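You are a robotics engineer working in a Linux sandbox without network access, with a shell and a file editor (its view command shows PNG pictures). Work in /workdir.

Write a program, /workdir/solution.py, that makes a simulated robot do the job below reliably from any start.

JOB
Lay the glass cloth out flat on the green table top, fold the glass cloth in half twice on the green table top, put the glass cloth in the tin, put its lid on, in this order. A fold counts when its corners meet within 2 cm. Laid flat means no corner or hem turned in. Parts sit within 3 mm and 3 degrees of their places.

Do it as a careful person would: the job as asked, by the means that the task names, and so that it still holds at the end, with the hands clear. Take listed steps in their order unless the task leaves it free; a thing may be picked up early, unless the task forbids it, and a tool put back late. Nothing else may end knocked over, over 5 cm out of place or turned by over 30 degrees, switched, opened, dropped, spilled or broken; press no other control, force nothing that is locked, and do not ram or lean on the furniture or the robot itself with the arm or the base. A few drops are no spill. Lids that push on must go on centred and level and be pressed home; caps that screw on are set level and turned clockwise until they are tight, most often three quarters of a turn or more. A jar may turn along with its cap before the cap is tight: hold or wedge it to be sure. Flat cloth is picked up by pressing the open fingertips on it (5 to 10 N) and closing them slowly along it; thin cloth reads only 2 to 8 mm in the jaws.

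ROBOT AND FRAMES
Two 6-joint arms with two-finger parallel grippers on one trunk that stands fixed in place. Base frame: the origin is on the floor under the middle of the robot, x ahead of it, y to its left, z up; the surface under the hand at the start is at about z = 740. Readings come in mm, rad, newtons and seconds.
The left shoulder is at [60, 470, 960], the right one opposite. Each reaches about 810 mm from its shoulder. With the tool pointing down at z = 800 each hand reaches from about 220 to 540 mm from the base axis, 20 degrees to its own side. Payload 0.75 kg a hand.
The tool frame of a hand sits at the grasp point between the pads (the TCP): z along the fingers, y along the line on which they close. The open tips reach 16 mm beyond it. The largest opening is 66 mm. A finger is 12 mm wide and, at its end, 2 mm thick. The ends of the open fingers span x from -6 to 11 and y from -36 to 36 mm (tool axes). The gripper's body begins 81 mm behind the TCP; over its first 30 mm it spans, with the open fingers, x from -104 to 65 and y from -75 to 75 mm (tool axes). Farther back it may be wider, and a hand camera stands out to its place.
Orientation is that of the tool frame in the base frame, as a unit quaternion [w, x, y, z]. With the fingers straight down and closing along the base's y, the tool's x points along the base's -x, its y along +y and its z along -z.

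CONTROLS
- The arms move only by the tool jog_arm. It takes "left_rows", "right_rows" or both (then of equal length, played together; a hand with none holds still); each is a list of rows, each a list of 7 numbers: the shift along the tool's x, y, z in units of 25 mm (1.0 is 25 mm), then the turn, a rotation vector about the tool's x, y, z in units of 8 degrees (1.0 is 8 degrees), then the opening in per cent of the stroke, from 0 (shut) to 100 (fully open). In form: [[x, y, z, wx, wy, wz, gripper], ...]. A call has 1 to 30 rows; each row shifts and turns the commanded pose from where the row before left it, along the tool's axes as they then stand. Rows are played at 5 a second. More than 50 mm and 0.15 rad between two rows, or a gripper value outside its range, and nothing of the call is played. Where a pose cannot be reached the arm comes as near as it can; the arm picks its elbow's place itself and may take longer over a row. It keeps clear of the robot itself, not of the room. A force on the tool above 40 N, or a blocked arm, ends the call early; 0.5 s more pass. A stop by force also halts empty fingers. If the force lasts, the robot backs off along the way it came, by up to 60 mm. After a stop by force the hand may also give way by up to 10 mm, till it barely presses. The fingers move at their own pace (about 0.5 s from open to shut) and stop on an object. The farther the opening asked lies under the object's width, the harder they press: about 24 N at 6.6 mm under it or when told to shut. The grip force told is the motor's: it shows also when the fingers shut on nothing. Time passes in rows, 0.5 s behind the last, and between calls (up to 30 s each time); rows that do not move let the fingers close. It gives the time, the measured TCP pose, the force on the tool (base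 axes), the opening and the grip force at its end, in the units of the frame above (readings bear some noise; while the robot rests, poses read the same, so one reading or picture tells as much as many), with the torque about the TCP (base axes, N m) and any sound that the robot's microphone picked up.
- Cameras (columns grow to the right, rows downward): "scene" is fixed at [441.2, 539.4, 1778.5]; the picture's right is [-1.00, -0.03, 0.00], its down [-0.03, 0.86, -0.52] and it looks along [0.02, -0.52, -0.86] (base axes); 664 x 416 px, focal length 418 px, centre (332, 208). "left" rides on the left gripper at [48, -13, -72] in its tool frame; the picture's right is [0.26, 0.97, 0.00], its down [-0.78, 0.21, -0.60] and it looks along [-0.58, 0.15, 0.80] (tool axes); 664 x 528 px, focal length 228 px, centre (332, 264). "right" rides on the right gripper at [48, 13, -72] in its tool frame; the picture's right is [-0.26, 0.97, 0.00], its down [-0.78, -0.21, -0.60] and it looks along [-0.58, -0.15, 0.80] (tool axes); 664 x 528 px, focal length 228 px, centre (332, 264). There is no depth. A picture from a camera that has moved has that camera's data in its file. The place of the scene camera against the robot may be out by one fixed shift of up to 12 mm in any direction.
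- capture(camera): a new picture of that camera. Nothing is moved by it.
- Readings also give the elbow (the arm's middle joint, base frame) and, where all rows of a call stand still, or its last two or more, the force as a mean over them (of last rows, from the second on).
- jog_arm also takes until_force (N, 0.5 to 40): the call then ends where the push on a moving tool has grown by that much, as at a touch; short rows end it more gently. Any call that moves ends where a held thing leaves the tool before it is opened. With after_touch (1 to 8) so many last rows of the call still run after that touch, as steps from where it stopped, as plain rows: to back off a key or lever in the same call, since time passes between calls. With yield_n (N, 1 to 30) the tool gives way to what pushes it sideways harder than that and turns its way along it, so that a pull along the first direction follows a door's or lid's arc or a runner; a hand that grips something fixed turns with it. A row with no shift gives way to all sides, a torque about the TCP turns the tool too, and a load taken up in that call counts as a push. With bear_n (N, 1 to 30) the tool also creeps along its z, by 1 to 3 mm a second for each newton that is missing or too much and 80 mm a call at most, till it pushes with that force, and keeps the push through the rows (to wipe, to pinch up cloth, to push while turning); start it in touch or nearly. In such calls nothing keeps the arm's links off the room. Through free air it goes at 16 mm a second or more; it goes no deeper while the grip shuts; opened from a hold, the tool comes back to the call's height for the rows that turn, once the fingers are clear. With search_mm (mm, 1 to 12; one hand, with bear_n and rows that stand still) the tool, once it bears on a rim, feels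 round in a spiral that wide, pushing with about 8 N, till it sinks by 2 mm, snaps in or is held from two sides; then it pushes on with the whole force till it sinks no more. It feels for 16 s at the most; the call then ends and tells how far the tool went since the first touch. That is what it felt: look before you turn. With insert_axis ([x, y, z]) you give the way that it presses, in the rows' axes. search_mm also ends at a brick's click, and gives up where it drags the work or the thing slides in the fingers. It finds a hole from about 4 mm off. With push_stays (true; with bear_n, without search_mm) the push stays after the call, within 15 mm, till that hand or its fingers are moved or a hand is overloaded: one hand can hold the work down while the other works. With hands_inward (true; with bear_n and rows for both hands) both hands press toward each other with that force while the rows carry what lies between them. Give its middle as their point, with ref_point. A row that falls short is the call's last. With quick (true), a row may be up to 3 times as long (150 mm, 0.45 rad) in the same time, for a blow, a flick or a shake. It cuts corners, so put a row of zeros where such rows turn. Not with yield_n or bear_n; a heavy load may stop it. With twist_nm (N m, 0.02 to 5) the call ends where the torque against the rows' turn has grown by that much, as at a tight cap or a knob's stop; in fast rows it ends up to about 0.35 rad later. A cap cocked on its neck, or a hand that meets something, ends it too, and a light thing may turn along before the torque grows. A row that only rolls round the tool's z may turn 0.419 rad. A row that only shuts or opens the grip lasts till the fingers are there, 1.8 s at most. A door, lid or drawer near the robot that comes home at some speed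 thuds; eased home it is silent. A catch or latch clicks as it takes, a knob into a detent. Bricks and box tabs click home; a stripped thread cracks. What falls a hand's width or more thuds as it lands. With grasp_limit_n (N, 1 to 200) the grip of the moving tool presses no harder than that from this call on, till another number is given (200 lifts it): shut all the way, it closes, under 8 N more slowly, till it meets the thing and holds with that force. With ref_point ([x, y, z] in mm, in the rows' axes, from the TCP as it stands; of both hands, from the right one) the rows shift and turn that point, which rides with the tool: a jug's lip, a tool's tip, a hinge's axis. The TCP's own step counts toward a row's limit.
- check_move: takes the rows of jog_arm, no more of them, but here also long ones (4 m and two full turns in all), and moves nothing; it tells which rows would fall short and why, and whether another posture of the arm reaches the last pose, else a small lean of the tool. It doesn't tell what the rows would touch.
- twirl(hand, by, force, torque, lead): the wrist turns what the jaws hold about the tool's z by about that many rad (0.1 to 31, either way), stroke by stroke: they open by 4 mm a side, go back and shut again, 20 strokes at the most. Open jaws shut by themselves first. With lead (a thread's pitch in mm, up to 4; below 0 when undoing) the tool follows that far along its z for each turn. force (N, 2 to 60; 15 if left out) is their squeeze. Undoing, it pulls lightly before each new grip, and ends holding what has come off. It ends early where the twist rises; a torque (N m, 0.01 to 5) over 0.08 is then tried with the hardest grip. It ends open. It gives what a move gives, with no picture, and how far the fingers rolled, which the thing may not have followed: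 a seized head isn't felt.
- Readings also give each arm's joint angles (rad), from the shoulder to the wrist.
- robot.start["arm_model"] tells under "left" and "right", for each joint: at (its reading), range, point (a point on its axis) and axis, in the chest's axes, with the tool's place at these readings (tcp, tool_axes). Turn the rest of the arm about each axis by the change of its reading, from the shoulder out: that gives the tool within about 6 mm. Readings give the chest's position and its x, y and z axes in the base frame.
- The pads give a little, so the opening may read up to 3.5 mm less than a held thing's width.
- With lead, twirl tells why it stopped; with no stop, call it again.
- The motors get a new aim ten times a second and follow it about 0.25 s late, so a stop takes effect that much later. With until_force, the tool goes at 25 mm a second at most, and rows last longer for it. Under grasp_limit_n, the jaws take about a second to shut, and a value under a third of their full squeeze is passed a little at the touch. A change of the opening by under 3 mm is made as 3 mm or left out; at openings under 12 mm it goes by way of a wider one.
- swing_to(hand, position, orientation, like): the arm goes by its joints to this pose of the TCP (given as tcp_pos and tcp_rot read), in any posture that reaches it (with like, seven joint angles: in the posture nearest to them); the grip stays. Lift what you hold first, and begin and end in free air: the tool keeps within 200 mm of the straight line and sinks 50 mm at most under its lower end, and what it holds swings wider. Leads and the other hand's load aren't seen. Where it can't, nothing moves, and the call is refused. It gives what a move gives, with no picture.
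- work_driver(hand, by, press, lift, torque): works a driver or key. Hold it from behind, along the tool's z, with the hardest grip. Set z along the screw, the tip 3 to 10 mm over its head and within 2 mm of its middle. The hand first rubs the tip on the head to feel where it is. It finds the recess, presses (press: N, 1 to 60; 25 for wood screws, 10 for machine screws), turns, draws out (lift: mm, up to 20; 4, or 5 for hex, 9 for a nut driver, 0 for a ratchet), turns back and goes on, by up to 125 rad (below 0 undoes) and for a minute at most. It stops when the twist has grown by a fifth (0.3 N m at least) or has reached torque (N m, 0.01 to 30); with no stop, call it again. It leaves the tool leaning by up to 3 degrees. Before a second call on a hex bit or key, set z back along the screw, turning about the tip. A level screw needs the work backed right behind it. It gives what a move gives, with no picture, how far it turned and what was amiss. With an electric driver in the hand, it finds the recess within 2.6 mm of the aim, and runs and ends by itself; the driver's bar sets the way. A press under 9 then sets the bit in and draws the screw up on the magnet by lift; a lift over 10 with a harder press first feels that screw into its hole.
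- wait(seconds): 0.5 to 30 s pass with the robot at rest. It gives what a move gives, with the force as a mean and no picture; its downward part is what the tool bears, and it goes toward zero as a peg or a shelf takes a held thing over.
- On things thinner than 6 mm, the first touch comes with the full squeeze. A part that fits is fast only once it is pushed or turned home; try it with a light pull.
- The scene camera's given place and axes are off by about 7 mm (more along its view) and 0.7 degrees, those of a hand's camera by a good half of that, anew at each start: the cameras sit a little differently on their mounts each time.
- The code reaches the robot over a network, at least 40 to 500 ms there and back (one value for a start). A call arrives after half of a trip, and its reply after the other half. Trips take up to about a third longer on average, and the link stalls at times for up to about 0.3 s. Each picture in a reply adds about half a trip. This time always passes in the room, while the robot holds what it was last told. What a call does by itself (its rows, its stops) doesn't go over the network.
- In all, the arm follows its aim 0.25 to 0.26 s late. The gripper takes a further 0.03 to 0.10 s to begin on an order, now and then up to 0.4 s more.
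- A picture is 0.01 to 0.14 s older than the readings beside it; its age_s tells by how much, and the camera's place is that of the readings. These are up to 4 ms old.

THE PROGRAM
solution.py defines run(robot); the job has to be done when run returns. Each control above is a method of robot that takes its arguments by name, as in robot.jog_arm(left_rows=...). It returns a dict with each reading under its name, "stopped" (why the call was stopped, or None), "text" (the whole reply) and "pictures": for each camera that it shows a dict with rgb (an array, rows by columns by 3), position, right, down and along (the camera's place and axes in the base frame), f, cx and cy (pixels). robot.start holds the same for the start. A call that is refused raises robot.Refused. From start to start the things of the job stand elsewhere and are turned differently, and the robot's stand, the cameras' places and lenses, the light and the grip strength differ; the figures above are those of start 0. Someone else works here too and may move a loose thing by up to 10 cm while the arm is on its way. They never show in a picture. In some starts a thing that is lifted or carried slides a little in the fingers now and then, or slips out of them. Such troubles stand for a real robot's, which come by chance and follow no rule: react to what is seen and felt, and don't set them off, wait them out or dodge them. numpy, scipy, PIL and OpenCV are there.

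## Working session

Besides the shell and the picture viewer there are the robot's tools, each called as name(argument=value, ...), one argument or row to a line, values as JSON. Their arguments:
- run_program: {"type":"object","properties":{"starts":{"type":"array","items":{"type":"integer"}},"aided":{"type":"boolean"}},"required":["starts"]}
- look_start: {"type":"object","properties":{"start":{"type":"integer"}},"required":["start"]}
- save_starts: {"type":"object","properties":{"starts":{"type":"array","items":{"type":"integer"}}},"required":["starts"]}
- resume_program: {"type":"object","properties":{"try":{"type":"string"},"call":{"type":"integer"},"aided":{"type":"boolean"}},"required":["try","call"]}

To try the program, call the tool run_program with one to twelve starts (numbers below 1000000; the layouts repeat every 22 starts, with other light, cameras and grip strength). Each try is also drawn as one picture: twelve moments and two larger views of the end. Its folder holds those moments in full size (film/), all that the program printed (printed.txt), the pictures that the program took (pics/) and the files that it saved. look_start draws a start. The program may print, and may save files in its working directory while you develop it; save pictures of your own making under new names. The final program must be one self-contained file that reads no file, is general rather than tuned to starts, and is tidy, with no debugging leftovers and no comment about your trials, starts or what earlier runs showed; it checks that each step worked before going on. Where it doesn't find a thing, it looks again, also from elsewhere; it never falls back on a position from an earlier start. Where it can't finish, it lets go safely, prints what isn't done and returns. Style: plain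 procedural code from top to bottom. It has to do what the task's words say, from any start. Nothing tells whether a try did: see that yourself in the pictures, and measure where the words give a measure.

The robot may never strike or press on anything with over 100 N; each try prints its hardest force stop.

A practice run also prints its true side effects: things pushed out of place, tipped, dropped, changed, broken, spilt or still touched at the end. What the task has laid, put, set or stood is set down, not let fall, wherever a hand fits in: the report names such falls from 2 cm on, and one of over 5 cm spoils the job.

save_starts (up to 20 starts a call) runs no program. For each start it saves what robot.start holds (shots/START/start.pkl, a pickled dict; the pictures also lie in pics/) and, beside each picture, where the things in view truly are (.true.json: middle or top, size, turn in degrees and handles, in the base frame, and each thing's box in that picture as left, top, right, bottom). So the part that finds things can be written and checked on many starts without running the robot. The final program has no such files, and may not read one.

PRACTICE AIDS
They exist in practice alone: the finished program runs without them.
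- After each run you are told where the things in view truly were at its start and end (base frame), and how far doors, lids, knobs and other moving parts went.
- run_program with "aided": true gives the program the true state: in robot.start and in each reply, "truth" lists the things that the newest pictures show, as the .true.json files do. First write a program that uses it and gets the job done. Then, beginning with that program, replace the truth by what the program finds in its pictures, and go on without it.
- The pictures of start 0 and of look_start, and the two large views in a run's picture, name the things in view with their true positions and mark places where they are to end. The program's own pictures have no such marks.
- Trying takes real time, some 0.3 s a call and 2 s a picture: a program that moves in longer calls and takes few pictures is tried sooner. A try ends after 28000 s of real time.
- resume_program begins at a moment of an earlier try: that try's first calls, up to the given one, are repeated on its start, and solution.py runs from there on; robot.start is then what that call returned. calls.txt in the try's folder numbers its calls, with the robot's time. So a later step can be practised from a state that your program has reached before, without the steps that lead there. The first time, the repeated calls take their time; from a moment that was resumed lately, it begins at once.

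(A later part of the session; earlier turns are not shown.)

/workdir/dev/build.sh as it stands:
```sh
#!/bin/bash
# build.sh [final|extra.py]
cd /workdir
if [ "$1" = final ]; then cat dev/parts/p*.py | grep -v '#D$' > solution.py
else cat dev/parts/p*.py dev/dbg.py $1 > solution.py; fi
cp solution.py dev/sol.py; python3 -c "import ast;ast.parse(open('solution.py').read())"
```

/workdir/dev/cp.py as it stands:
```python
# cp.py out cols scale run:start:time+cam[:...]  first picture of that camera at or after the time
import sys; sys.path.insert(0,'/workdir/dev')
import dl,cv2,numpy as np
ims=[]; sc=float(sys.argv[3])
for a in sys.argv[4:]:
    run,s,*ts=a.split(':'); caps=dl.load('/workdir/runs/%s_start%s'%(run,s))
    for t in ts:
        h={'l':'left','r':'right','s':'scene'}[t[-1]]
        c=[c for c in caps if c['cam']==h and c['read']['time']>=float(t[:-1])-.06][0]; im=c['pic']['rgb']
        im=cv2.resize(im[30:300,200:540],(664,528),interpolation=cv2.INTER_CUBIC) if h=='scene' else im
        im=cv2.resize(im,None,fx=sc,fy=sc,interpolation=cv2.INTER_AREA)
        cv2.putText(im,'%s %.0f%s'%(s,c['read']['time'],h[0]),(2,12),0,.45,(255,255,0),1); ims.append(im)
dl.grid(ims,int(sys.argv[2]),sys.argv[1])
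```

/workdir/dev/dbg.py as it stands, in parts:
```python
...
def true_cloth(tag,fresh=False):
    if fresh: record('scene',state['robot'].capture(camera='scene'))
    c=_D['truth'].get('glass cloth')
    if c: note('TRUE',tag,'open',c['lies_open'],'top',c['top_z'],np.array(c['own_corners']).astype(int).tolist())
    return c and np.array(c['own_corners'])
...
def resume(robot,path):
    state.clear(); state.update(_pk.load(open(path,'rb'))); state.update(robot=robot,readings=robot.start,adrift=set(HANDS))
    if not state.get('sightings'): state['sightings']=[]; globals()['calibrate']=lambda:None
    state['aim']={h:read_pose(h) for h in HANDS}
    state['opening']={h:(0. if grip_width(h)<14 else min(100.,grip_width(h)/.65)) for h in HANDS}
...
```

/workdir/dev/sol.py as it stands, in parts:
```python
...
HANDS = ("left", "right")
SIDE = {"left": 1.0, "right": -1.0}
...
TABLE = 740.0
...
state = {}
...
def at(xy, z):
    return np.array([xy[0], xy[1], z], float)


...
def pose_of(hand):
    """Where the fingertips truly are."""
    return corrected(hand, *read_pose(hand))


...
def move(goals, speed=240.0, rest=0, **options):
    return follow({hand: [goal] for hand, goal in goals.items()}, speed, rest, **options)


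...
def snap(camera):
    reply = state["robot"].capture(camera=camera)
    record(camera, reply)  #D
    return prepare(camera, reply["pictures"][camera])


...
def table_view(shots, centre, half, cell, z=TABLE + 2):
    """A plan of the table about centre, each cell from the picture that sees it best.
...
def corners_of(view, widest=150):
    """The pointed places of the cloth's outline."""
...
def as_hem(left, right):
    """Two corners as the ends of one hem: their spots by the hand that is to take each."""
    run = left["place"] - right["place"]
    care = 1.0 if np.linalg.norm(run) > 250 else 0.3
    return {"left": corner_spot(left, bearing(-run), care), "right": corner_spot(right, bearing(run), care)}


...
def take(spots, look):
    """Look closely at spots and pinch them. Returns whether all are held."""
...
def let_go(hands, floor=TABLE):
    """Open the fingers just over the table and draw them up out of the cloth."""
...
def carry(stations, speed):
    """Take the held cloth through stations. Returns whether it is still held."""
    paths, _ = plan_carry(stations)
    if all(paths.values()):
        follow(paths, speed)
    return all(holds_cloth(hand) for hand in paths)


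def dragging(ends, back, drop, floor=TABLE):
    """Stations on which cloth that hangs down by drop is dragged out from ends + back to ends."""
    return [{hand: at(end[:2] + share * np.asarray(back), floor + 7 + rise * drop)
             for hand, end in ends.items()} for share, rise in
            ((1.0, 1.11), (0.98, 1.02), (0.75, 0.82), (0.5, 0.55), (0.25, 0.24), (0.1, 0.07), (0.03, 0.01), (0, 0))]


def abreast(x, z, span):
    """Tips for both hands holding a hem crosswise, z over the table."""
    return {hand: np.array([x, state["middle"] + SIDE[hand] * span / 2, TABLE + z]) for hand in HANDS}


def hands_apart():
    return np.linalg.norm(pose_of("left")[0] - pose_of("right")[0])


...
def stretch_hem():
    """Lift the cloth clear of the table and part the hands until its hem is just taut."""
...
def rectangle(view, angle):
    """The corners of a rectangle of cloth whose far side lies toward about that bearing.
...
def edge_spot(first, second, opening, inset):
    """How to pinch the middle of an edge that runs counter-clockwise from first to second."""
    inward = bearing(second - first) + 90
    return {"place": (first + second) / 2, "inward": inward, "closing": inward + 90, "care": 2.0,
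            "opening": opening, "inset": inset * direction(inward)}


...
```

```bash
cd /workdir; python3 dev/cp.py a 4 0.7 013:0:188s:201s:205l:205r 013:3:317s:326s:328l:328r 013:9:245s:257s:261l:261r; grep -n "" runs/013_start0/log.txt | sed -n '/181.7/,/201.8/p' | cut -c1-130 | head -30
```

```text
279:181.7   . l [411.5 75.7 742.4] lag [4.0 -3.8 14.0] hd 2 tl 1 F [-3.4 4.5 9.5] g 39.9 w964
280:181.7   . r [430.6 -251.7 741.9] lag [6.2 2.13 9.9] hd 2 tl 1 F [-1.50 -0.40 13.6] g 39.5 w964
281:181.7 pressed left=([4.0 -3.8 2.39] 8.3) right=([6.2 2.13 1.89] 9.6)
282:183.3   . l [403.6 63.6 742.9] lag [-4.0 -15.9 14.4] hd 1 tl 1 F [0.40 -3.4 6.3] g 2.30 w982
283:183.3   . r [427.4 -240.1 741.8] lag [3.1 13.8 9.9] hd 3 tl 2 F [-0.90 5.4 10.4] g 2.30 w982
284:184.4   . l [398.8 65.1 750.6] lag [-8.7 -14.4 -1.45] hd 1 tl -0 F [4.5 -10.6 -2.00] g 2.30 w997
285:184.4   . r [421.8 -241.8 748.5] lag [-2.54 12.0 -3.5] hd 3 tl 0 F [3.6 9.6 -2.60] g 2.30 w997
286:188.4   . l [474.2 63.2 944.4] lag [-5.8 -0.71 0.85] hd -1 tl 15 F [-7.3 6.6 -1.90] g 2.30 w1032
287:188.4   . r [476.5 -230.6 941.9] lag [-3.5 -0.73 -1.71] hd 0 tl -0 F [-6.1 -3.3 -1.60] g 2.30 w1032
288:188.4 TRUE fold hang open 0.26 top 959.0 ((430 93 803) (456 -248 801) (494 -256 798) (485 87 807))
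289:192.9   . l [270.4 62.3 749.1] lag [3.4 -1.65 3.1] hd -1 tl 0 F [2.70 -3.3 0.40] g 2.30 w1073
290:192.9   . r [274.5 -230.0 748.1] lag [7.5 -0.21 2.15] hd -1 tl 1 F [1.90 0.80 1.90] g 2.30 w1073
291:193.7   . l [270.8 61.5 748.8] lag [3.8 -2.42 5.8] hd -1 tl 0 F [0.60 -0.70 1.20] g 2.30 w1082
292:193.7   . r [274.1 -229.7 746.0] lag [7.1 0.09 2.97] hd -1 tl 1 F [0.70 1.00 2.30] g 2.30 w1082
293:199.6   . l [269.5 62.2 748.2] lag [2.52 -1.77 5.2] hd -1 tl 1 F [1.70 0.80 0.50] g 34.2 w1121
294:199.6   . r [272.7 -231.3 744.5] lag [5.7 -1.44 1.54] hd -0 tl 1 F [0.20 0.00 1.70] g 34.2 w1121
295:200.8   . l [266.1 68.5 821.5] lag [-0.92 4.6 -8.5] hd -1 tl -0 F [0.50 1.00 -2.00] g 34.2 w1129
296:200.8   . r [267.1 -236.7 822.5] lag [0.14 -6.9 -7.5] hd -1 tl -0 F [0.40 -0.80 -3.2] g 34.2 w1129
297:201.8   . l [265.5 68.3 822.6] lag [-1.53 4.3 -7.4] hd -1 tl -0 F [1.30 -0.60 -2.30] g 66.1 w1130
```

View /workdir/view/a.png

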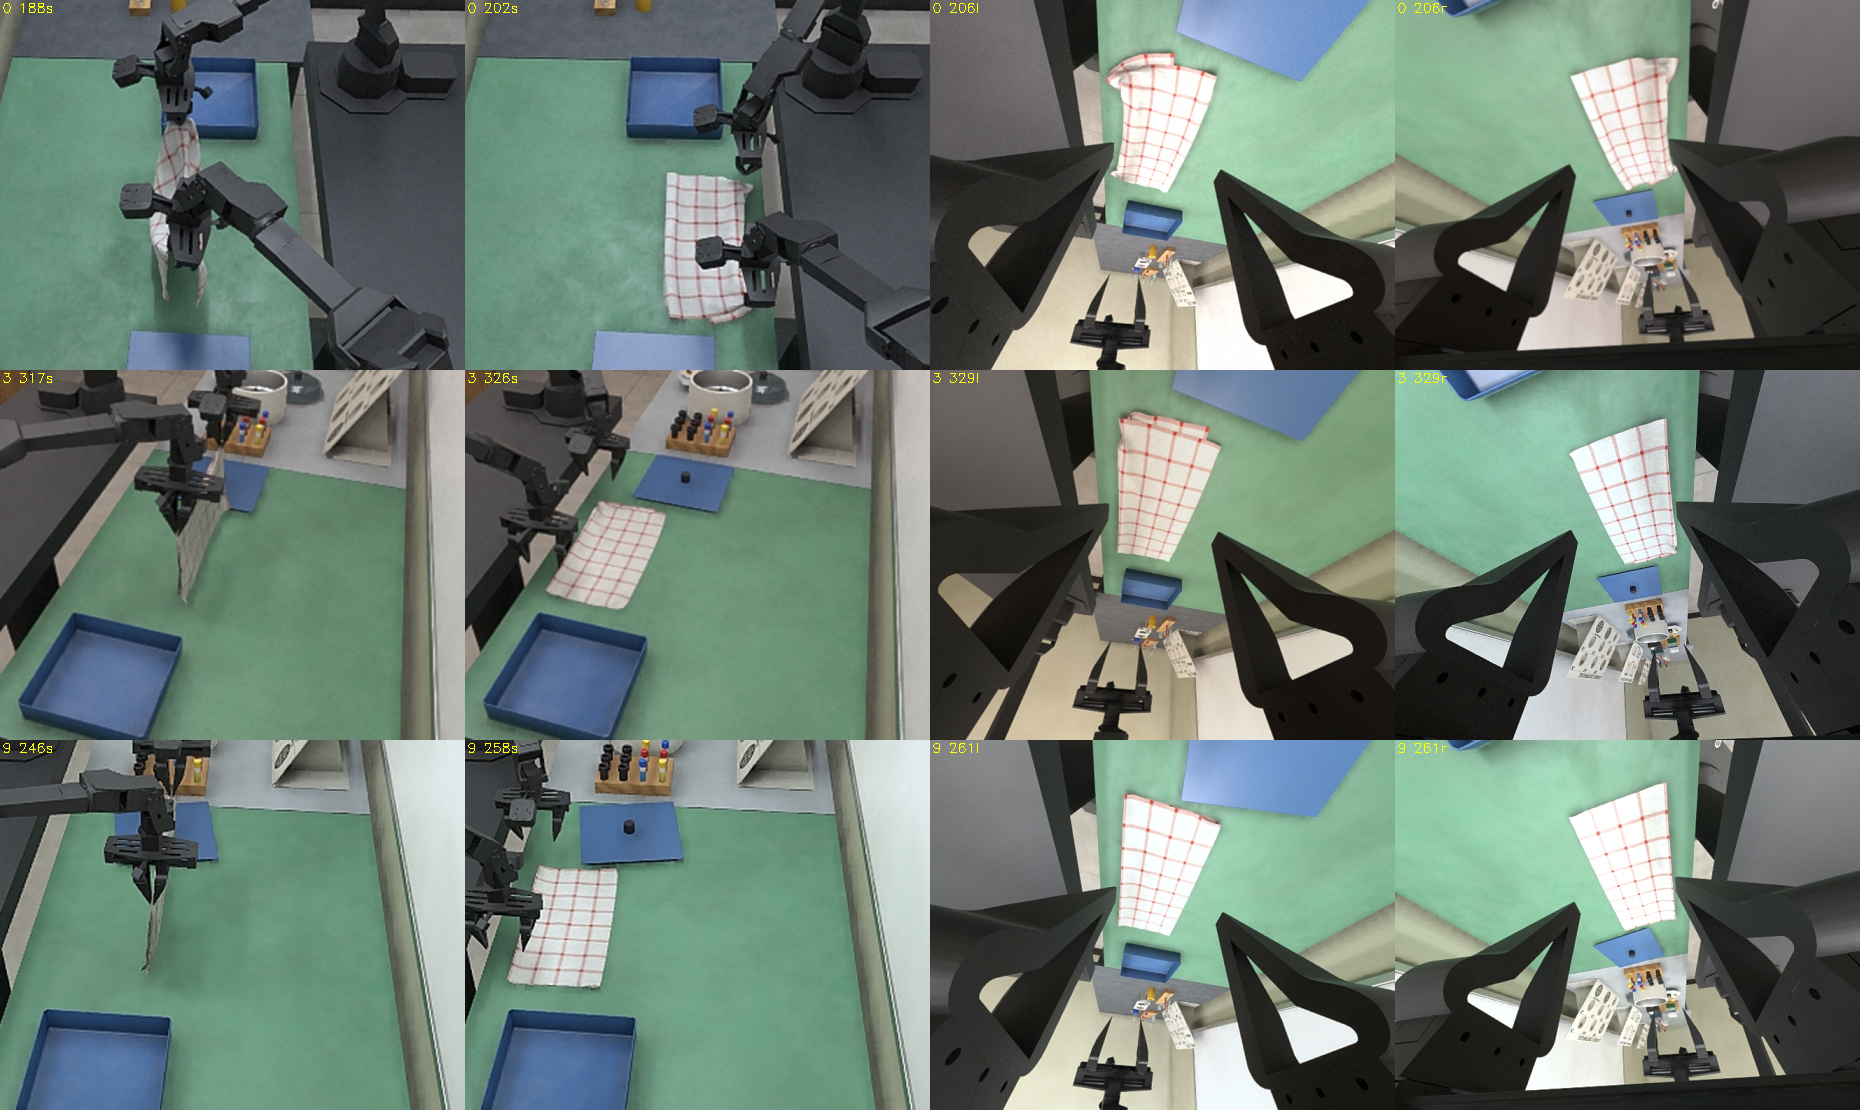

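```bash
cd /workdir; for s in 3 5 7 9; do echo == $s; awk '/ROUND/{buf=""} {buf=buf"\n"$0} END{print buf}' runs/013_start$s/log.txt | awk '/fold hang/{exit} {a[NR]=$0} END{for(i=NR-8;i<=NR;i++) print a[i]}' | cut -c1-120; done; echo == 022; awk '/fold hang/{exit} /landing/{p=1} p' runs/022_start9/log.txt | cut -c1-120;  python3 dev/cp.py a 3 0.8 022:9:255l:255r:255s:300l:300r:300s
```

```text
== 3
305.7   . r [453.5 -167.7 744.6] lag [2.11 1.98 10.4] hd 93 tl -0 F [-4.1 -2.70 10.7] g 44.4 w1588
305.7 pressed left=([4.3 -0.30 3.8] 6.6) right=([2.11 1.98 4.6] 9.1)
312.0   . l [441.5 157.4 743.6] lag [4.3 -2.42 9.3] hd -89 tl 5 F [-3.8 2.30 8.5] g 2.30 w1617
312.0   . r [455.3 -166.1 744.3] lag [3.9 3.6 10.1] hd 93 tl 0 F [-2.20 -0.50 11.4] g 7.0 w1617
313.8   . l [436.1 161.5 744.0] lag [-1.18 1.67 -8.0] hd -89 tl 4 F [2.60 -2.40 -1.80] g 2.30 w1628
313.8   . r [450.5 -170.0 745.0] lag [-0.94 -0.38 -7.0] hd 93 tl -1 F [5.4 5.4 -2.40] g 2.30 w1628
317.4   . l [477.5 167.1 943.3] lag [-2.54 1.22 -0.27] hd -91 tl 0 F [-6.7 4.7 -2.70] g 2.30 w1641
317.4   . r [476.2 -165.1 943.6] lag [-3.8 0.82 0.00] hd 91 tl -0 F [-6.4 -4.8 -2.20] g 2.30 w1641

== 5
271.4   . r [452.8 -123.3 739.9] lag [0.66 7.8 11.3] hd 92 tl 1 F [-1.70 -1.30 9.5] g 44.2 w1317
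271.4 pressed left=([6.2 -3.7 3.9] 13.3) right=([0.66 7.8 -0.12] 7.1)
277.6   . l [433.5 206.7 743.4] lag [8.3 -7.8 12.1] hd -88 tl 1 F [-1.70 1.50 11.1] g 2.80 w1354
277.6   . r [454.6 -122.4 739.9] lag [2.42 8.8 11.4] hd 92 tl 1 F [-0.80 -1.20 9.1] g 2.30 w1354
278.8   . l [425.7 210.8 745.9] lag [0.52 -3.7 -6.1] hd -88 tl 0 F [5.1 -4.9 -2.80] g 2.80 w1365
278.8   . r [448.8 -126.9 742.7] lag [-3.3 4.2 -9.3] hd 92 tl 0 F [4.2 5.2 -3.4] g 2.30 w1365
282.5   . l [477.2 203.1 942.8] lag [-2.79 -2.01 -0.76] hd -92 tl 0 F [-5.3 2.40 -1.10] g 2.80 w1391
282.5   . r [475.9 -131.0 943.3] lag [-4.1 2.33 -0.27] hd 89 tl 0 F [-6.7 -5.2 -2.00] g 2.30 w1391

== 7
373.1   . r [449.2 -140.8 741.8] lag [3.3 3.9 12.7] hd 91 tl 0 F [-3.9 -2.90 10.4] g 43.6 w1688
373.1 pressed left=([4.0 -3.2 2.95] 7.8) right=([3.3 3.9 1.78] 7.5)
380.5   . l [451.3 192.7 742.9] lag [5.0 -5.7 8.1] hd -91 tl 1 F [-1.50 1.30 7.6] g 2.30 w1717
380.5   . r [451.0 -139.2 742.2] lag [5.0 5.6 13.1] hd 90 tl 1 F [-3.9 -3.0 9.9] g 3.0 w1717
382.9   . l [445.4 196.7 743.7] lag [-0.86 -1.72 -8.3] hd -91 tl -0 F [4.4 -2.70 -2.50] g 2.30 w1729
382.9   . r [445.3 -144.1 744.2] lag [-0.61 0.64 -7.8] hd 90 tl -1 F [4.4 4.8 -3.2] g 2.60 w1729
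386.7   . l [476.6 200.7 941.6] lag [-3.4 -2.84 -1.97] hd -91 tl 0 F [-5.7 3.4 -0.80] g 2.30 w1746
386.7   . r [478.5 -135.6 946.9] lag [-1.52 1.69 3.3] hd 90 tl -0 F [-7.0 -5.3 -1.80] g 2.60 w1746

== 9
231.3   . r [426.7 -244.2 742.4] lag [4.3 3.1 6.6] hd 91 tl 0 F [-1.90 -1.30 9.0] g 43.7 w1003
231.3 pressed left=([5.3 -1.58 3.9] 8.3) right=([4.3 3.1 2.44] 6.6)
238.7   . l [419.1 81.4 743.8] lag [3.7 -4.3 10.5] hd -89 tl 1 F [-2.00 1.40 10.2] g 7.9 w1059
238.7   . r [427.9 -244.3 742.3] lag [5.5 2.98 6.5] hd 91 tl 0 F [-1.20 0.60 10.2] g 4.6 w1059
241.6   . l [413.7 87.2 744.2] lag [-1.67 1.42 -7.8] hd -89 tl -0 F [1.80 -2.00 -1.70] g 2.40 w1089
241.6   . r [422.4 -247.4 743.8] lag [0.10 -0.13 -8.2] hd 90 tl -0 F [3.5 3.9 -2.30] g 2.40 w1089
245.6   . l [480.3 86.7 942.8] lag [0.27 2.85 -0.78] hd -90 tl 12 F [-7.7 6.1 -1.60] g 2.40 w1116
245.6   . r [477.2 -249.3 941.2] lag [-2.79 1.59 -2.33] hd 89 tl -0 F [-5.4 -2.50 -0.50] g 2.40 w1116

== 022
233.4 landing left=[-1.57 2.19 3.8] right=[-3.8 -1.84 2.98]
235.3   . l [422.8 82.9 743.7] lag [2.59 1.10 10.6] hd -89 tl 0 ro 0 F [-4.0 7.4 20.6] g 31.9 w35
235.3   . r [428.1 -245.2 741.7] lag [-2.04 0.95 6.0] hd 91 tl -0 ro 0 F [-5.9 -2.50 19.1] g 31.7 w35
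235.3 pressed left=([2.59 1.10 3.7] 14.2) right=([-2.04 0.95 1.69] 17.2)
239.0 LOST stopped in row 5 (left hand): the held thing left the tool; the commanded pose is now the measured one ((left
239.0   . l [423.1 78.2 743.5] lag [0.00 0.00 0.00] hd -89 tl 1 ro 0 F [0.80 -2.20 2.90] g 11.3 w54
239.0   . r [430.7 -243.3 742.3] lag [0.00 0.00 0.00] hd 91 tl 0 ro -0 F [-1.90 -0.10 5.6] g 11.3 w54
245.3   . l [422.8 77.8 744.5] lag [-0.35 -0.40 1.00] hd -89 tl 1 ro 0 F [-0.70 2.20 0.60] g 2.40 w87
245.3   . r [431.4 -242.0 742.6] lag [0.68 1.24 0.29] hd 91 tl 0 ro -1 F [0.30 1.10 1.20] g 2.20 w87
247.5   . l [420.0 80.3 746.6] lag [-0.24 -1.55 -5.4] hd -89 tl 1 ro 0 F [5.7 -7.9 -3.4] g 2.40 w100
247.5   . r [430.2 -243.0 746.8] lag [0.07 3.1 -5.2] hd 91 tl 0 ro -1 F [3.8 4.5 -2.40] g 2.20 w100
249.2   . l [414.2 83.3 787.4] lag [-5.8 3.0 -12.6] hd -89 tl -1 ro -1 F [0.40 -0.80 -2.90] g 2.40 w105
249.2   . r [424.5 -243.8 791.7] lag [-5.7 -0.80 -8.3] hd 91 tl -0 ro 1 F [0.80 1.00 -2.80] g 2.20 w105
249.2 TRUE tent open 0.82 top 802.0 ((264 83 744) (290 -262 751) (578 -251 745) (559 101 750))
255.8   . l [445.2 255.8 940.3] lag [-0.17 -2.52 -4.3] hd -61 tl -0 ro -1 F [6.7 -3.4 1.00] g 2.40 w130
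255.8   . r [604.2 -24.9 942.4] lag [-2.83 -3.0 -2.19] hd 119 tl 10 ro -39 F [-6.7 -4.8 -1.40] g 2.20 w130
```

```bash
cd /workdir; python3 dev/cp.py a 3 0.8 022:9:222r:235r:245r:249r:255r:255l:249s:255s:270r
```

```text
(no output)
```

View /workdir/view/a.png

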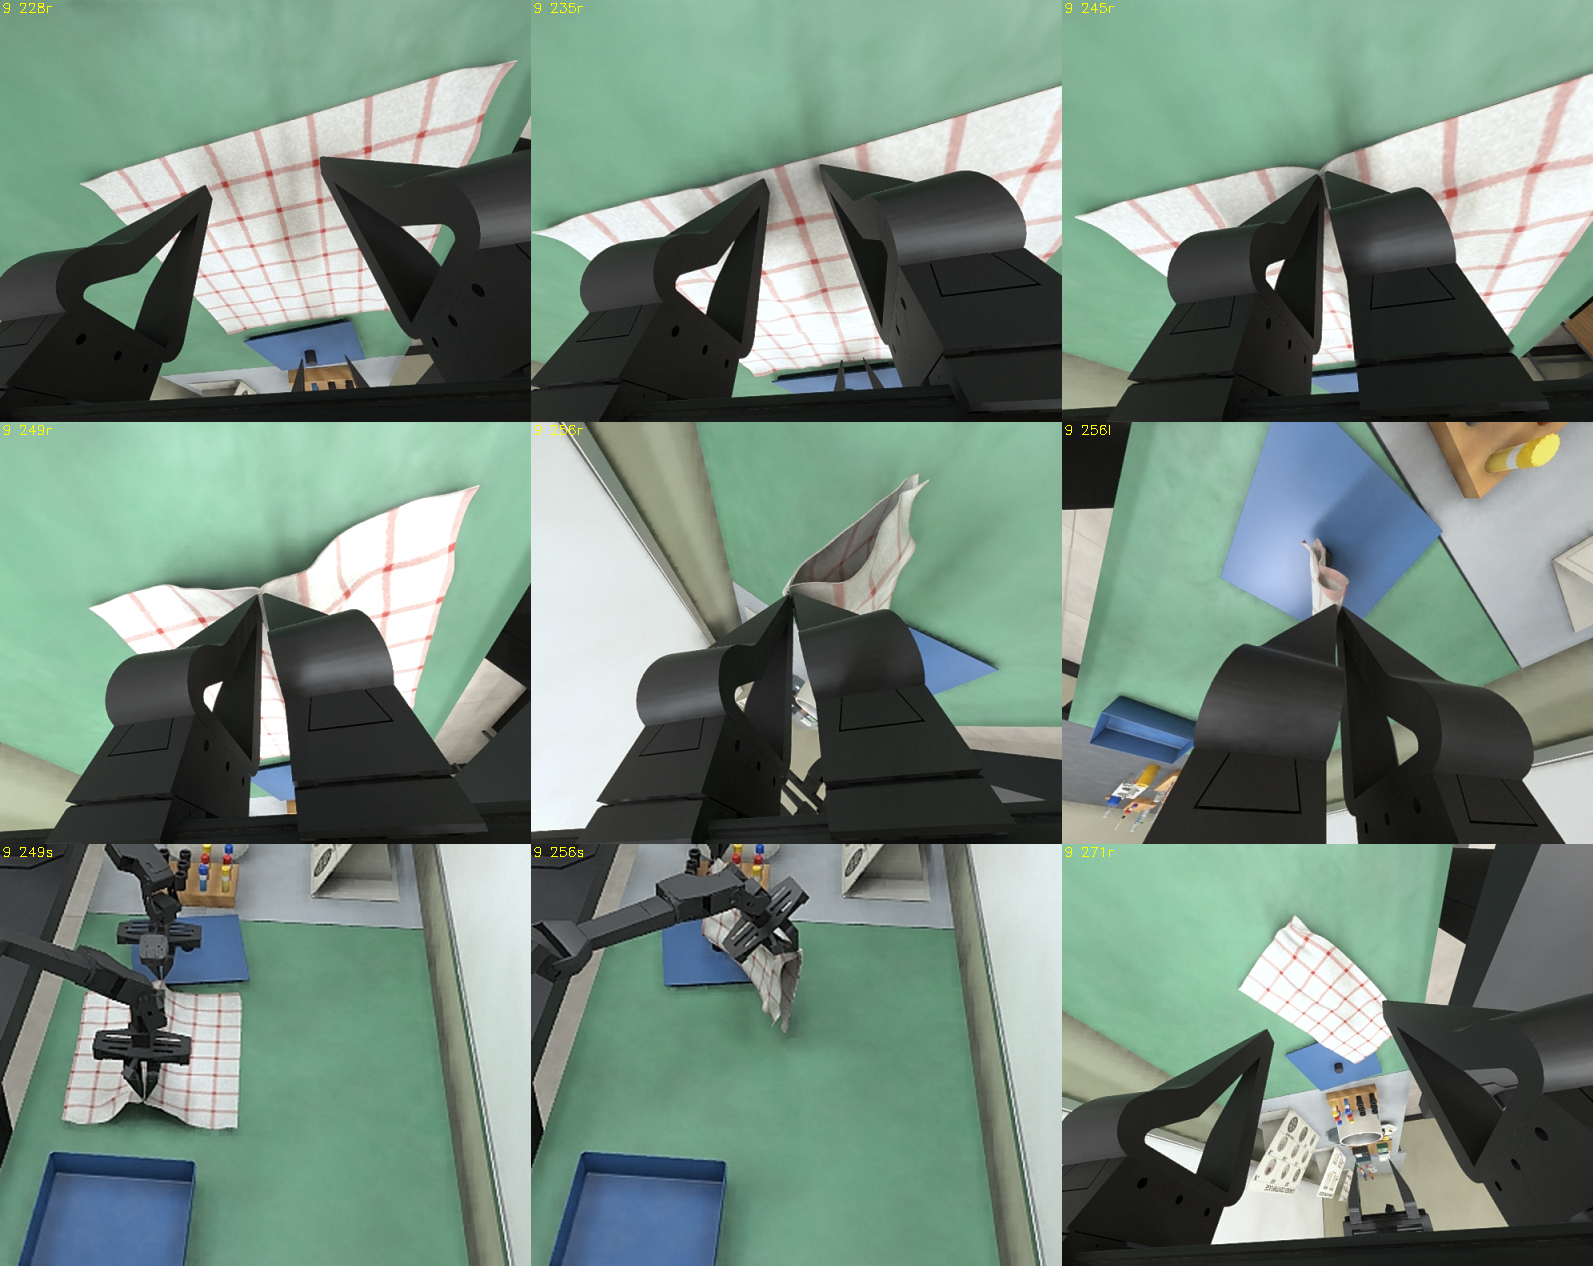

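```bash
cd /workdir; cat > dev/x9.py <<'E'

FLAT_TRIES=8; PRESS_PICS=False
def round_hook(attempt,faults): return faults
def shapes(tag):
    c=true_cloth(tag,True); [snap(h) for h in HANDS]; p={h:pose_of(h)[0] for h in HANDS}; d=lambda h,i:np.linalg.norm(c[i]-p[h])
    print(tag,'t%.0f span %.0f'%(state['readings']['time'],hands_apart()),'L near %.0f far %.0f gap %.0f | R near %.0f far %.0f gap %.0f'%(d('left',0),d('left',3),np.linalg.norm(c[0]-c[3]),d('right',1),d('right',2),np.linalg.norm(c[1]-c[2])))
def run(robot):
    resume(robot,'/workdir/runs/013_start9/state_flat.pkl')
    view=table_view([snap(c) for c in HANDS+('scene',)],np.array([425.,-80]),330,1.5)
    near_left, near_right, far_right, far_left = rectangle(view, 0)
    spots = {"left": edge_spot(far_left, near_left, 32.,12.), "right": edge_spot(near_right, far_right, 32.,12.)}
    take(spots,edge_below); shapes('taken')
    tips={h:pose_of(h)[0][:2] for h in HANDS}
    def go(z,extra,speed=80): move({h:(at(tips[h]+[0,SIDE[h]*extra/2],TABLE+z),None,None) for h in HANDS},speed=speed,rest=2)
    go(25,10); go(60,14); shapes('tent14')
    go(60,24); shapes('tent24')
    go(130,24); shapes('mid24')
    go(205,24); shapes('hang24')
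    go(205,12); shapes('hang12')
    span=np.linalg.norm(tips['left']-tips['right'])+16
    ends={h:np.array([262.,-80+SIDE[h]*span/2]) for h in HANDS}
    st=dragging(ends,[213.,0],178)
    carry(st[:1],120); shapes('start')
    carry(st[1:4],140); shapes('half')
    carry(st[4:],140); shapes('laid')
    let_go(HANDS); shapes('free')
E
bash dev/build.sh dev/x9.py
```

```text
(no output)
```

resume_program(
  try="013_start9",
  call=150,
  aided=true,
)

```text
start 9: the program ran to its end; ended at 284 s after 56 calls; force stops 0; side effects: none; picture: runs/024_start9/film.png
truly, at the start (base frame, mm): glass cloth middle [476.0, -150.0, 759.0], its own corners [[386.0, -132.0, 741.0], [399.0, -252.0, 741.0], [546.0, -132.0, 741.0], [444.0, -41.0, 741.0]], 24% lying open; green table top top [570.0, -135.0, 740.0], turned 90.0 degrees; tin top [410.0, -480.0, 744.0], turned -90.0 degrees; tin lid middle [408.0, 161.0, 757.0], turned -57.0 degrees; tin middle [410.0, -480.0, 765.0], turned -90.0 degrees
truly, at the end (base frame, mm): glass cloth middle [395.0, 11.0, 750.0], its own corners [[384.0, 162.0, 761.0], [285.0, -78.0, 751.0], [587.0, -73.0, 746.0], [399.0, 144.0, 768.0]], 50% lying open; green table top top [570.0, -135.0, 740.0], turned 90.0 degrees; tin top [410.0, -480.0, 744.0], turned -90.0 degrees; tin lid middle [445.0, 239.0, 757.0], turned -80.0 degrees; tin middle [410.0, -480.0, 765.0], turned -90.0 degrees; tube sleeve middle [363.0, 429.0, 775.0], turned -90.0 degrees; tube sleeve middle [411.0, 429.0, 775.0], turned -90.0 degrees; blue sample tube middle [459.0, 429.0, 785.0], turned -90.0 degrees; tube sleeve middle [363.0, 475.0, 775.0], turned -90.0 degrees; tube sleeve middle [411.0, 475.0, 775.0], turned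 -90.0 degrees; yellow sample tube middle [507.0, 429.0, 785.0], turned -90.0 degrees; centrifuge tube rack middle [435.0, 475.0, 755.0], turned -90.0 degrees; red sample tube middle [459.0, 475.0, 785.0], turned -90.0 degrees; tube sleeve middle [363.0, 521.0, 775.0], turned -90.0 degrees
taken t246 span 329 L near 160 far 158 gap 317 | R near 148 far 170 gap 316
tent14 t251 span 345 L near 159 far 151 gap 298 | R near 159 far 195 gap 342
tent24 t254 span 350 L near 158 far 149 gap 291 | R near 167 far 191 gap 343
mid24 t258 span 356 L near 148 far 137 gap 171 | R near 203 far 224 gap 340
hang24 t262 span 356 L near 163 far 163 gap 12 | R near 275 far 294 gap 325
hang12 t265 span 348 L near 163 far 164 gap 13 | R near 282 far 297 gap 322
start t268 span 349 L near 161 far 162 gap 11 | R near 331 far 275 gap 305
half t272 span 348 L near 112 far 111 gap 42 | R near 231 far 281 gap 305
laid t276 span 338 L near 137 far 142 gap 24 | R near 175 far 367 gap 302
free t282 span 353 L near 150 far 154 gap 24 | R near 194 far 382 gap 302
```

```bash
cd /workdir; awk '/tent24/{exit} /landing/{p=1} p' runs/024_start9/log.txt | cut -c1-130;  python3 dev/cp.py a 3 0.7 024:9:246r:246l:246s:251r:251l:251s:262r:262l:262s
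```

```text
233.3 landing left=[-1.60 3.3 4.0] right=[-3.7 -1.24 2.96]
235.2   . l [424.0 83.2 743.6] lag [2.89 1.09 10.5] hd -89 tl 0 ro 0 F [-4.8 6.1 20.2] g 31.9 w34
235.2   . r [428.9 -244.2 742.0] lag [-1.80 1.63 6.3] hd 91 tl 0 ro -0 F [-5.6 -3.4 19.8] g 31.7 w34
235.2 pressed left=([2.89 1.09 3.6] 13.1) right=([-1.80 1.63 1.98] 16.8)
237.4   . l [425.0 79.4 743.6] lag [3.9 -2.66 11.1] hd -89 tl 1 ro 1 F [-3.8 5.6 18.6] g 11.3 w44
237.4   . r [431.2 -242.8 742.0] lag [0.46 3.1 7.1] hd 91 tl 0 ro -0 F [-4.6 -1.50 18.5] g 12.2 w44
243.7   . l [426.0 78.6 743.5] lag [5.0 -3.5 11.1] hd -89 tl 1 ro 1 F [-4.0 4.2 17.8] g 2.90 w71
243.7   . r [432.1 -242.7 741.9] lag [1.36 3.2 7.0] hd 91 tl 0 ro -1 F [-2.20 -0.70 17.6] g 4.1 w71
245.5   . l [421.5 83.0 744.0] lag [0.43 0.93 -8.0] hd -89 tl -0 ro -0 F [5.8 -5.2 3.2] g 2.90 w77
245.5   . r [427.7 -245.9 742.8] lag [-3.0 -0.10 -9.2] hd 91 tl -0 ro 1 F [4.1 3.2 1.30] g 1.90 w77
245.5 TRUE taken open 0.91 top 762.0 ((262 89 745) (281 -260 750) (597 -255 745) (579 99 750))
248.8 LOST stopped in row 3 (right hand): the held thing left the tool; the commanded pose is now the measured one ((left [413.7 9
248.8   . l [413.2 92.6 745.8] lag [0.00 0.00 0.00] hd -89 tl -2 ro -1 F [-0.40 -0.20 -0.40] g 2.90 w95
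248.8   . r [421.1 -253.7 751.7] lag [0.00 0.00 0.00] hd 90 tl -1 ro 1 F [-0.60 -0.60 0.10] g 0.00 w95
250.9   . l [415.6 90.9 786.7] lag [-5.9 0.87 -13.3] hd -89 tl -3 ro -2 F [-0.20 0.40 -3.4] g 2.90 w103
250.9   . r [422.4 -253.9 792.3] lag [-5.3 -1.01 -7.7] hd 90 tl -2 ro 2 F [1.50 0.90 -2.00] g 0.00 w103
250.9 TRUE tent14 open 0.91 top 797.0 ((262 98 745) (269 -250 751) (610 -229 746) (559 122 750))
254.0   . l [419.2 92.8 791.6] lag [-2.31 -2.20 -8.4] hd -89 tl -2 ro -2 F [6.9 -6.3 -2.00] g 2.90 w120
254.0   . r [427.1 -256.7 794.9] lag [-0.57 1.17 -5.1] hd 90 tl -1 ro 2 F [4.4 3.0 -1.90] g 0.00 w120
```

View /workdir/view/a.png

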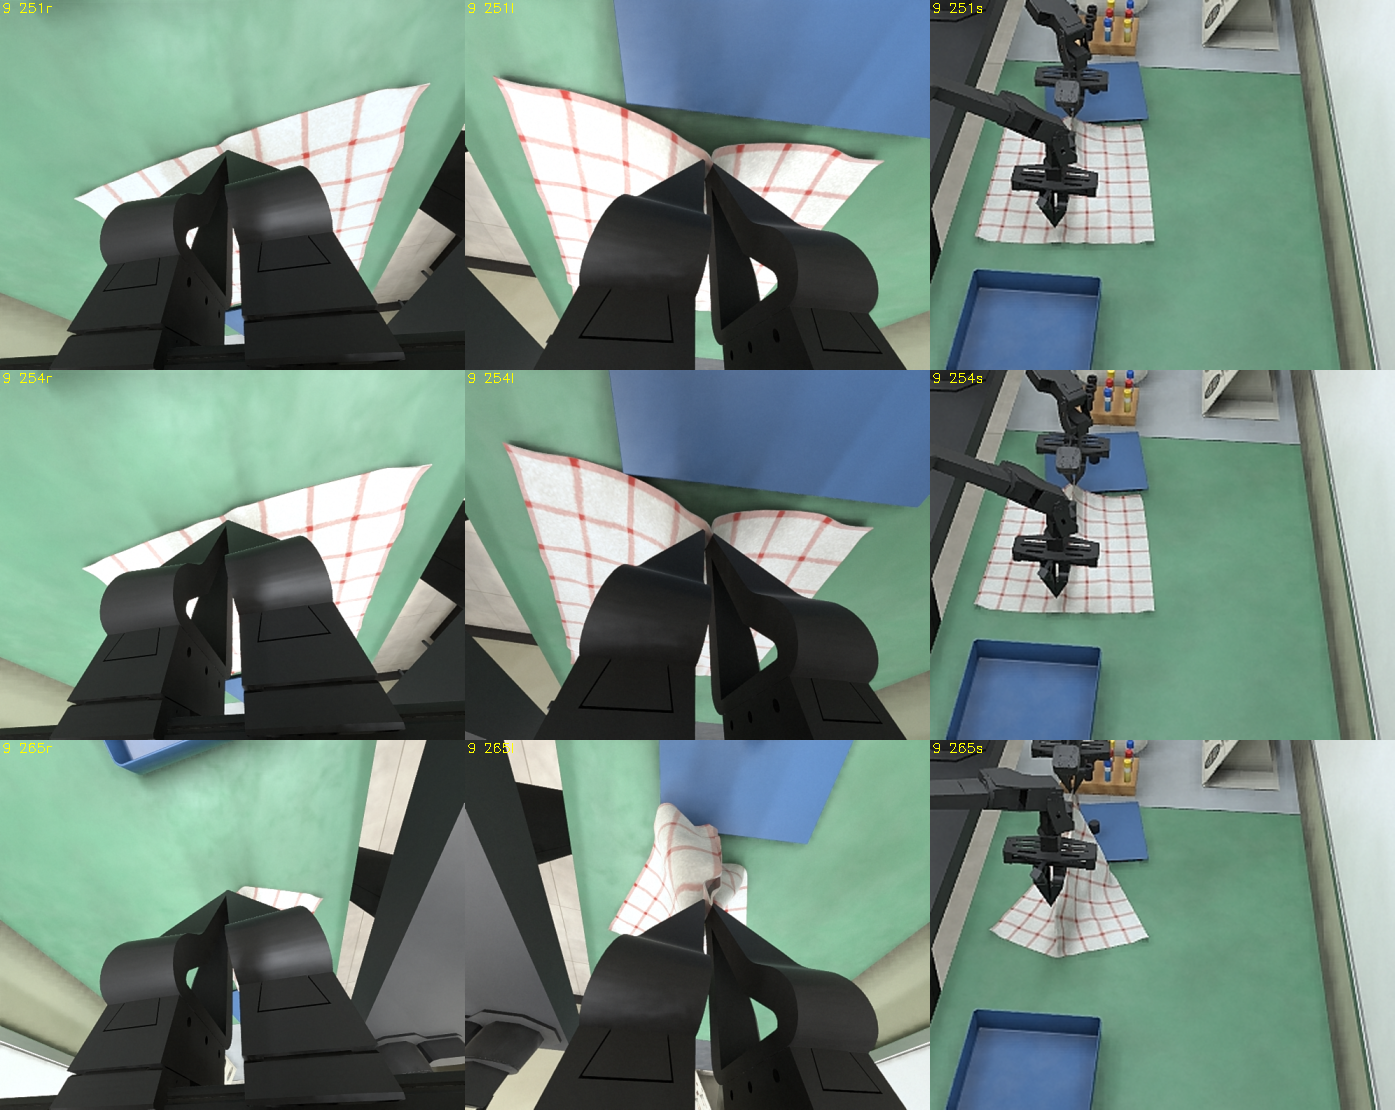

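```bash
cd /workdir; cat dev/x6.py | head -70; for r in 019 020 021; do echo == $r; grep -E "TRUE" runs/${r}_start9/log.txt | cut -c1-140; done
```

```text
FLAT_TRIES=8; PRESS_PICS=False
def extra(r):
    print('   keys',[k for k in r if not k.startswith(('left_','right_','chest')) and k not in('time','text','pictures')], r['stopped'])
    print('   text',[l for l in r['text'].split('\n') if not l.startswith(('left_','right_','chest','time'))])
def lag(tag):
    print(tag,'t',state['readings']['time'],pose_of('right')[0].round(1),(pose_of('right')[0]-aim_of('right')[0]).round(1)); extra(state['readings'])
def swing(hand):
    tcp,axes=state['aim'][hand]; x,y,z,w=Rotation.from_matrix(axes).as_quat()
    for like in (list(state['readings'][hand+'_joint angles']),):
        try: state['readings']=state['robot'].swing_to(hand=hand,position=[float(v) for v in tcp],orientation=[w,x,y,z],like=like)
        except state['robot'].Refused as e: print('refused',e)
def run(robot):
    begin(robot)
    park(HANDS); lag('parked')
    move({'right':(np.array([215.,-137,860]),tool_axes(0),None)}); lag('above')
    print(robot.check_move(right_rows=[[0,0,1,0,0,0,100]]*5)['text'][-600:])
    move({'right':(np.array([215.,-137,745]),None,None)}); lag('down')
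    move({'right':(np.array([215.,-137,860]),None,None)}); lag('up')
    swing('right'); lag('swung')
    move({'right':(np.array([215.,-137,870]),None,None)}); lag('up')
    move({'right':(np.array([560.,-137,870]),None,None)}); lag('far')
    move({'right':(np.array([560.,-137,950]),None,None)}); lag('far')
    move({'right':(np.array([585.,-137,950]),None,None)}); lag('far2')
    move({'right':(np.array([400.,-137,900]),None,None)}); lag('back')
    swing('right'); lag('swung')
    for y in (0,-137,-300):
      for x in (200,215,230,245):
        move({'right':(np.array([x,y,900.]),tool_axes(0),None)}); swing('right')
        t=robot.check_move(right_rows=[[0,0,.4,0,0,0,100]]*19)['text']; print(x,y,t[-260:].replace('\n','|'))
== 019
247.6 TRUE pinched open 0.94 top 759.0 ((271 92 744) (275 -259 751) (593 -243 756) (594 69 748))
251.0 TRUE top open 0.47 top 903.0 ((269 91 745) (275 -259 751) (427 -242 902) (426 71 883))
255.6 TRUE held open 0.47 top 768.0 ((249 90 741) (273 -262 741) (264 -244 767) (259 73 750))
262.7 TRUE after open 0.47 top 759.0 ((234 82 741) (277 -264 743) (293 -246 759) (253 78 745))
268.1 TRUE survey open 0.47 top 759.0 ((234 82 741) (277 -264 743) (293 -246 759) (253 78 745))
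== 020
252.2 TRUE pinched open 0.97 top 755.0 ((262 97 744) (260 -251 751) (606 -237 741) (603 78 753))
255.7 TRUE top open 0.57 top 858.0 ((261 97 744) (259 -250 751) (441 -239 843) (438 78 844))
262.5 TRUE held open 0.50 top 767.0 ((206 93 744) (214 -252 751) (268 -242 753) (262 80 755))
268.2 TRUE after open 0.49 top 771.0 ((206 89 742) (214 -243 751) (270 -250 759) (261 85 755))
275.1 TRUE survey open 0.49 top 771.0 ((206 89 742) (214 -243 751) (270 -250 759) (261 85 755))
== 021
247.7 TRUE pinched open 0.94 top 755.0 ((270 92 744) (274 -258 750) (593 -249 749) (595 66 741))
251.2 TRUE top open 0.55 top 858.0 ((268 92 744) (274 -258 751) (431 -251 850) (430 72 828))
256.0 TRUE held open 0.46 top 765.0 ((216 80 741) (259 -262 746) (261 -255 759) (260 73 743))
262.3 TRUE after open 0.46 top 765.0 ((201 75 740) (265 -265 747) (277 -248 765) (263 76 748))
267.8 TRUE survey open 0.46 top 765.0 ((201 75 740) (265 -265 747) (277 -248 765) (263 76 748))
```

```bash
cd /workdir; cat > dev/x10.py <<'E'

FLAT_TRIES=8; PRESS_PICS=False
def round_hook(attempt,faults): return faults
def look(tag,pics=True):
    c=true_cloth(tag,True); [snap(h) for h in HANDS if pics]
    print('  ',tag,'t%.0f'%state['readings']['time'],'hands',[pose_of(h)[0].round().astype(int).tolist() for h in HANDS],'c',c.astype(int).tolist(),'gap %.0f %.0f'%(np.linalg.norm(c[0]-c[3]),np.linalg.norm(c[1]-c[2])))
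    return c
def s_lay(span,top,path):
    print(top,path)
    carry([abreast(275,385,span)],220)
    carry([abreast(282,355,span),abreast(370,285,span),abreast(275+385-top,top,span)],200)
    c=look('out'); x=(c[2][0]+c[3][0])/2+9
    carry([abreast(x+d,z,span) for d,z in path[:-2]],140); look('mid',False)
    carry([abreast(x+d,z,span) for d,z in path[-2:]],100); look('end')
def run(robot):
    resume(robot,'/workdir/runs/013_start9/state_flat.pkl')
    view=table_view([snap(c) for c in HANDS+('scene',)],np.array([425.,-80]),330,1.5)
    cs=corners_of(view); near=sorted(sorted(cs,key=lambda c:c['place'][0])[:2],key=lambda c:-c['place'][1])
    take(as_hem(*near),corner_below); span=stretch_hem(); print('span',span)
    s_lay(span,175,[(150,165),(100,112),(50,60),(20,32),(0,14)])
    carry([abreast(400,200,span)],200)
    s_lay(span,175,[(150,150),(100,95),(50,48),(20,25),(0,14)])
    carry([abreast(400,200,span)],200)
    s_lay(span,175,[(140,175),(90,125),(45,72),(15,38),(0,14)])
    let_go(HANDS); look('free')
E
bash dev/build.sh dev/x10.py
```

```text
(no output)
```

resume_program(
  try="013_start9",
  call=150,
  aided=true,
)

```text
start 9: the program ran to its end; ended at 307 s after 62 calls; force stops 0; side effects: none; picture: runs/025_start9/film.png
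truly, at the start (base frame, mm): glass cloth middle [476.0, -150.0, 759.0], its own corners [[386.0, -132.0, 741.0], [399.0, -252.0, 741.0], [546.0, -132.0, 741.0], [444.0, -41.0, 741.0]], 24% lying open; green table top top [570.0, -135.0, 740.0], turned 90.0 degrees; tin top [410.0, -480.0, 744.0], turned -90.0 degrees; tin lid middle [408.0, 161.0, 757.0], turned -57.0 degrees; tin middle [410.0, -480.0, 765.0], turned -90.0 degrees
truly, at the end (base frame, mm): glass cloth middle [376.0, -85.0, 742.0], its own corners [[288.0, 84.0, 755.0], [298.0, -252.0, 760.0], [293.0, -257.0, 741.0], [288.0, 88.0, 741.0]], 50% lying open; green table top top [570.0, -135.0, 740.0], turned 90.0 degrees; tin top [410.0, -480.0, 744.0], turned -90.0 degrees; tin lid middle [445.0, 239.0, 757.0], turned -80.0 degrees; tin middle [410.0, -480.0, 765.0], turned -90.0 degrees; tube sleeve middle [363.0, 429.0, 775.0], turned -90.0 degrees; tube sleeve middle [411.0, 429.0, 775.0], turned -90.0 degrees; blue sample tube middle [459.0, 429.0, 785.0], turned -90.0 degrees; tube sleeve middle [363.0, 475.0, 775.0], turned -90.0 degrees; yellow sample tube middle [507.0, 429.0, 785.0], turned -90.0 degrees; tube sleeve middle [411.0, 475.0, 775.0], turned -90.0 degrees; centrifuge tube rack middle [435.0, 475.0, 755.0], turned -90.0 degrees; red sample tube middle [459.0, 475.0, 785.0], turned -90.0 degrees; red sample tube middle [507.0, 475.0, 785.0], turned -90.0 degrees; tube sleeve middle [363.0, 521.0, 775.0], turned -90.0 degrees; tube sleeve middle [411.0, 521.0, 775.0], turned -90.0 degrees
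span 328.36104302566804
175 [(150, 165), (100, 112), (50, 60), (20, 32), (0, 14)]
   out t261 hands [[476, 76, 903], [474, -246, 905]] c [[458, 77, 907], [478, -243, 923], [307, -261, 745], [302, 90, 743]] gap 227 247
   mid t266 hands [[359, 80, 786], [358, -247, 792]] c [[341, 80, 792], [360, -244, 811], [306, -261, 745], [302, 90, 743]] gap 63 87
   end t268 hands [[314, 80, 747], [314, -246, 753]] c [[296, 81, 753], [316, -244, 772], [299, -262, 743], [295, 91, 741]] gap 16 38
175 [(150, 150), (100, 95), (50, 48), (20, 25), (0, 14)]
   out t277 hands [[474, 79, 904], [478, -243, 908]] c [[456, 80, 907], [481, -239, 927], [307, -264, 745], [294, 86, 743]] gap 231 253
   mid t281 hands [[352, 80, 773], [358, -247, 780]] c [[334, 80, 779], [360, -245, 799], [307, -265, 745], [293, 86, 743]] gap 55 78
   end t283 hands [[310, 80, 747], [308, -247, 749]] c [[292, 80, 753], [310, -244, 768], [295, -266, 741], [282, 85, 741]] gap 16 38
175 [(140, 175), (90, 125), (45, 72), (15, 38), (0, 14)]
   out t292 hands [[474, 80, 905], [473, -244, 904]] c [[456, 80, 907], [477, -240, 923], [307, -264, 745], [292, 87, 743]] gap 232 247
   mid t296 hands [[348, 81, 800], [348, -246, 806]] c [[331, 81, 806], [350, -244, 824], [307, -264, 745], [292, 87, 743]] gap 74 92
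   end t299 hands [[309, 79, 753], [307, -246, 753]] c [[291, 79, 758], [310, -244, 772], [295, -265, 743], [289, 89, 742]] gap 19 39
   free t306 hands [[301, 91, 809], [301, -253, 819]] c [[288, 84, 755], [298, -252, 760], [293, -257, 741], [288, 88, 741]] gap 15 20
```

```bash
cd /workdir; python3 dev/cp.py a 3 0.8 025:9:291l:291r:291s:298l:298r:298s:305l:305r:305s
```

```text
(no output)
```

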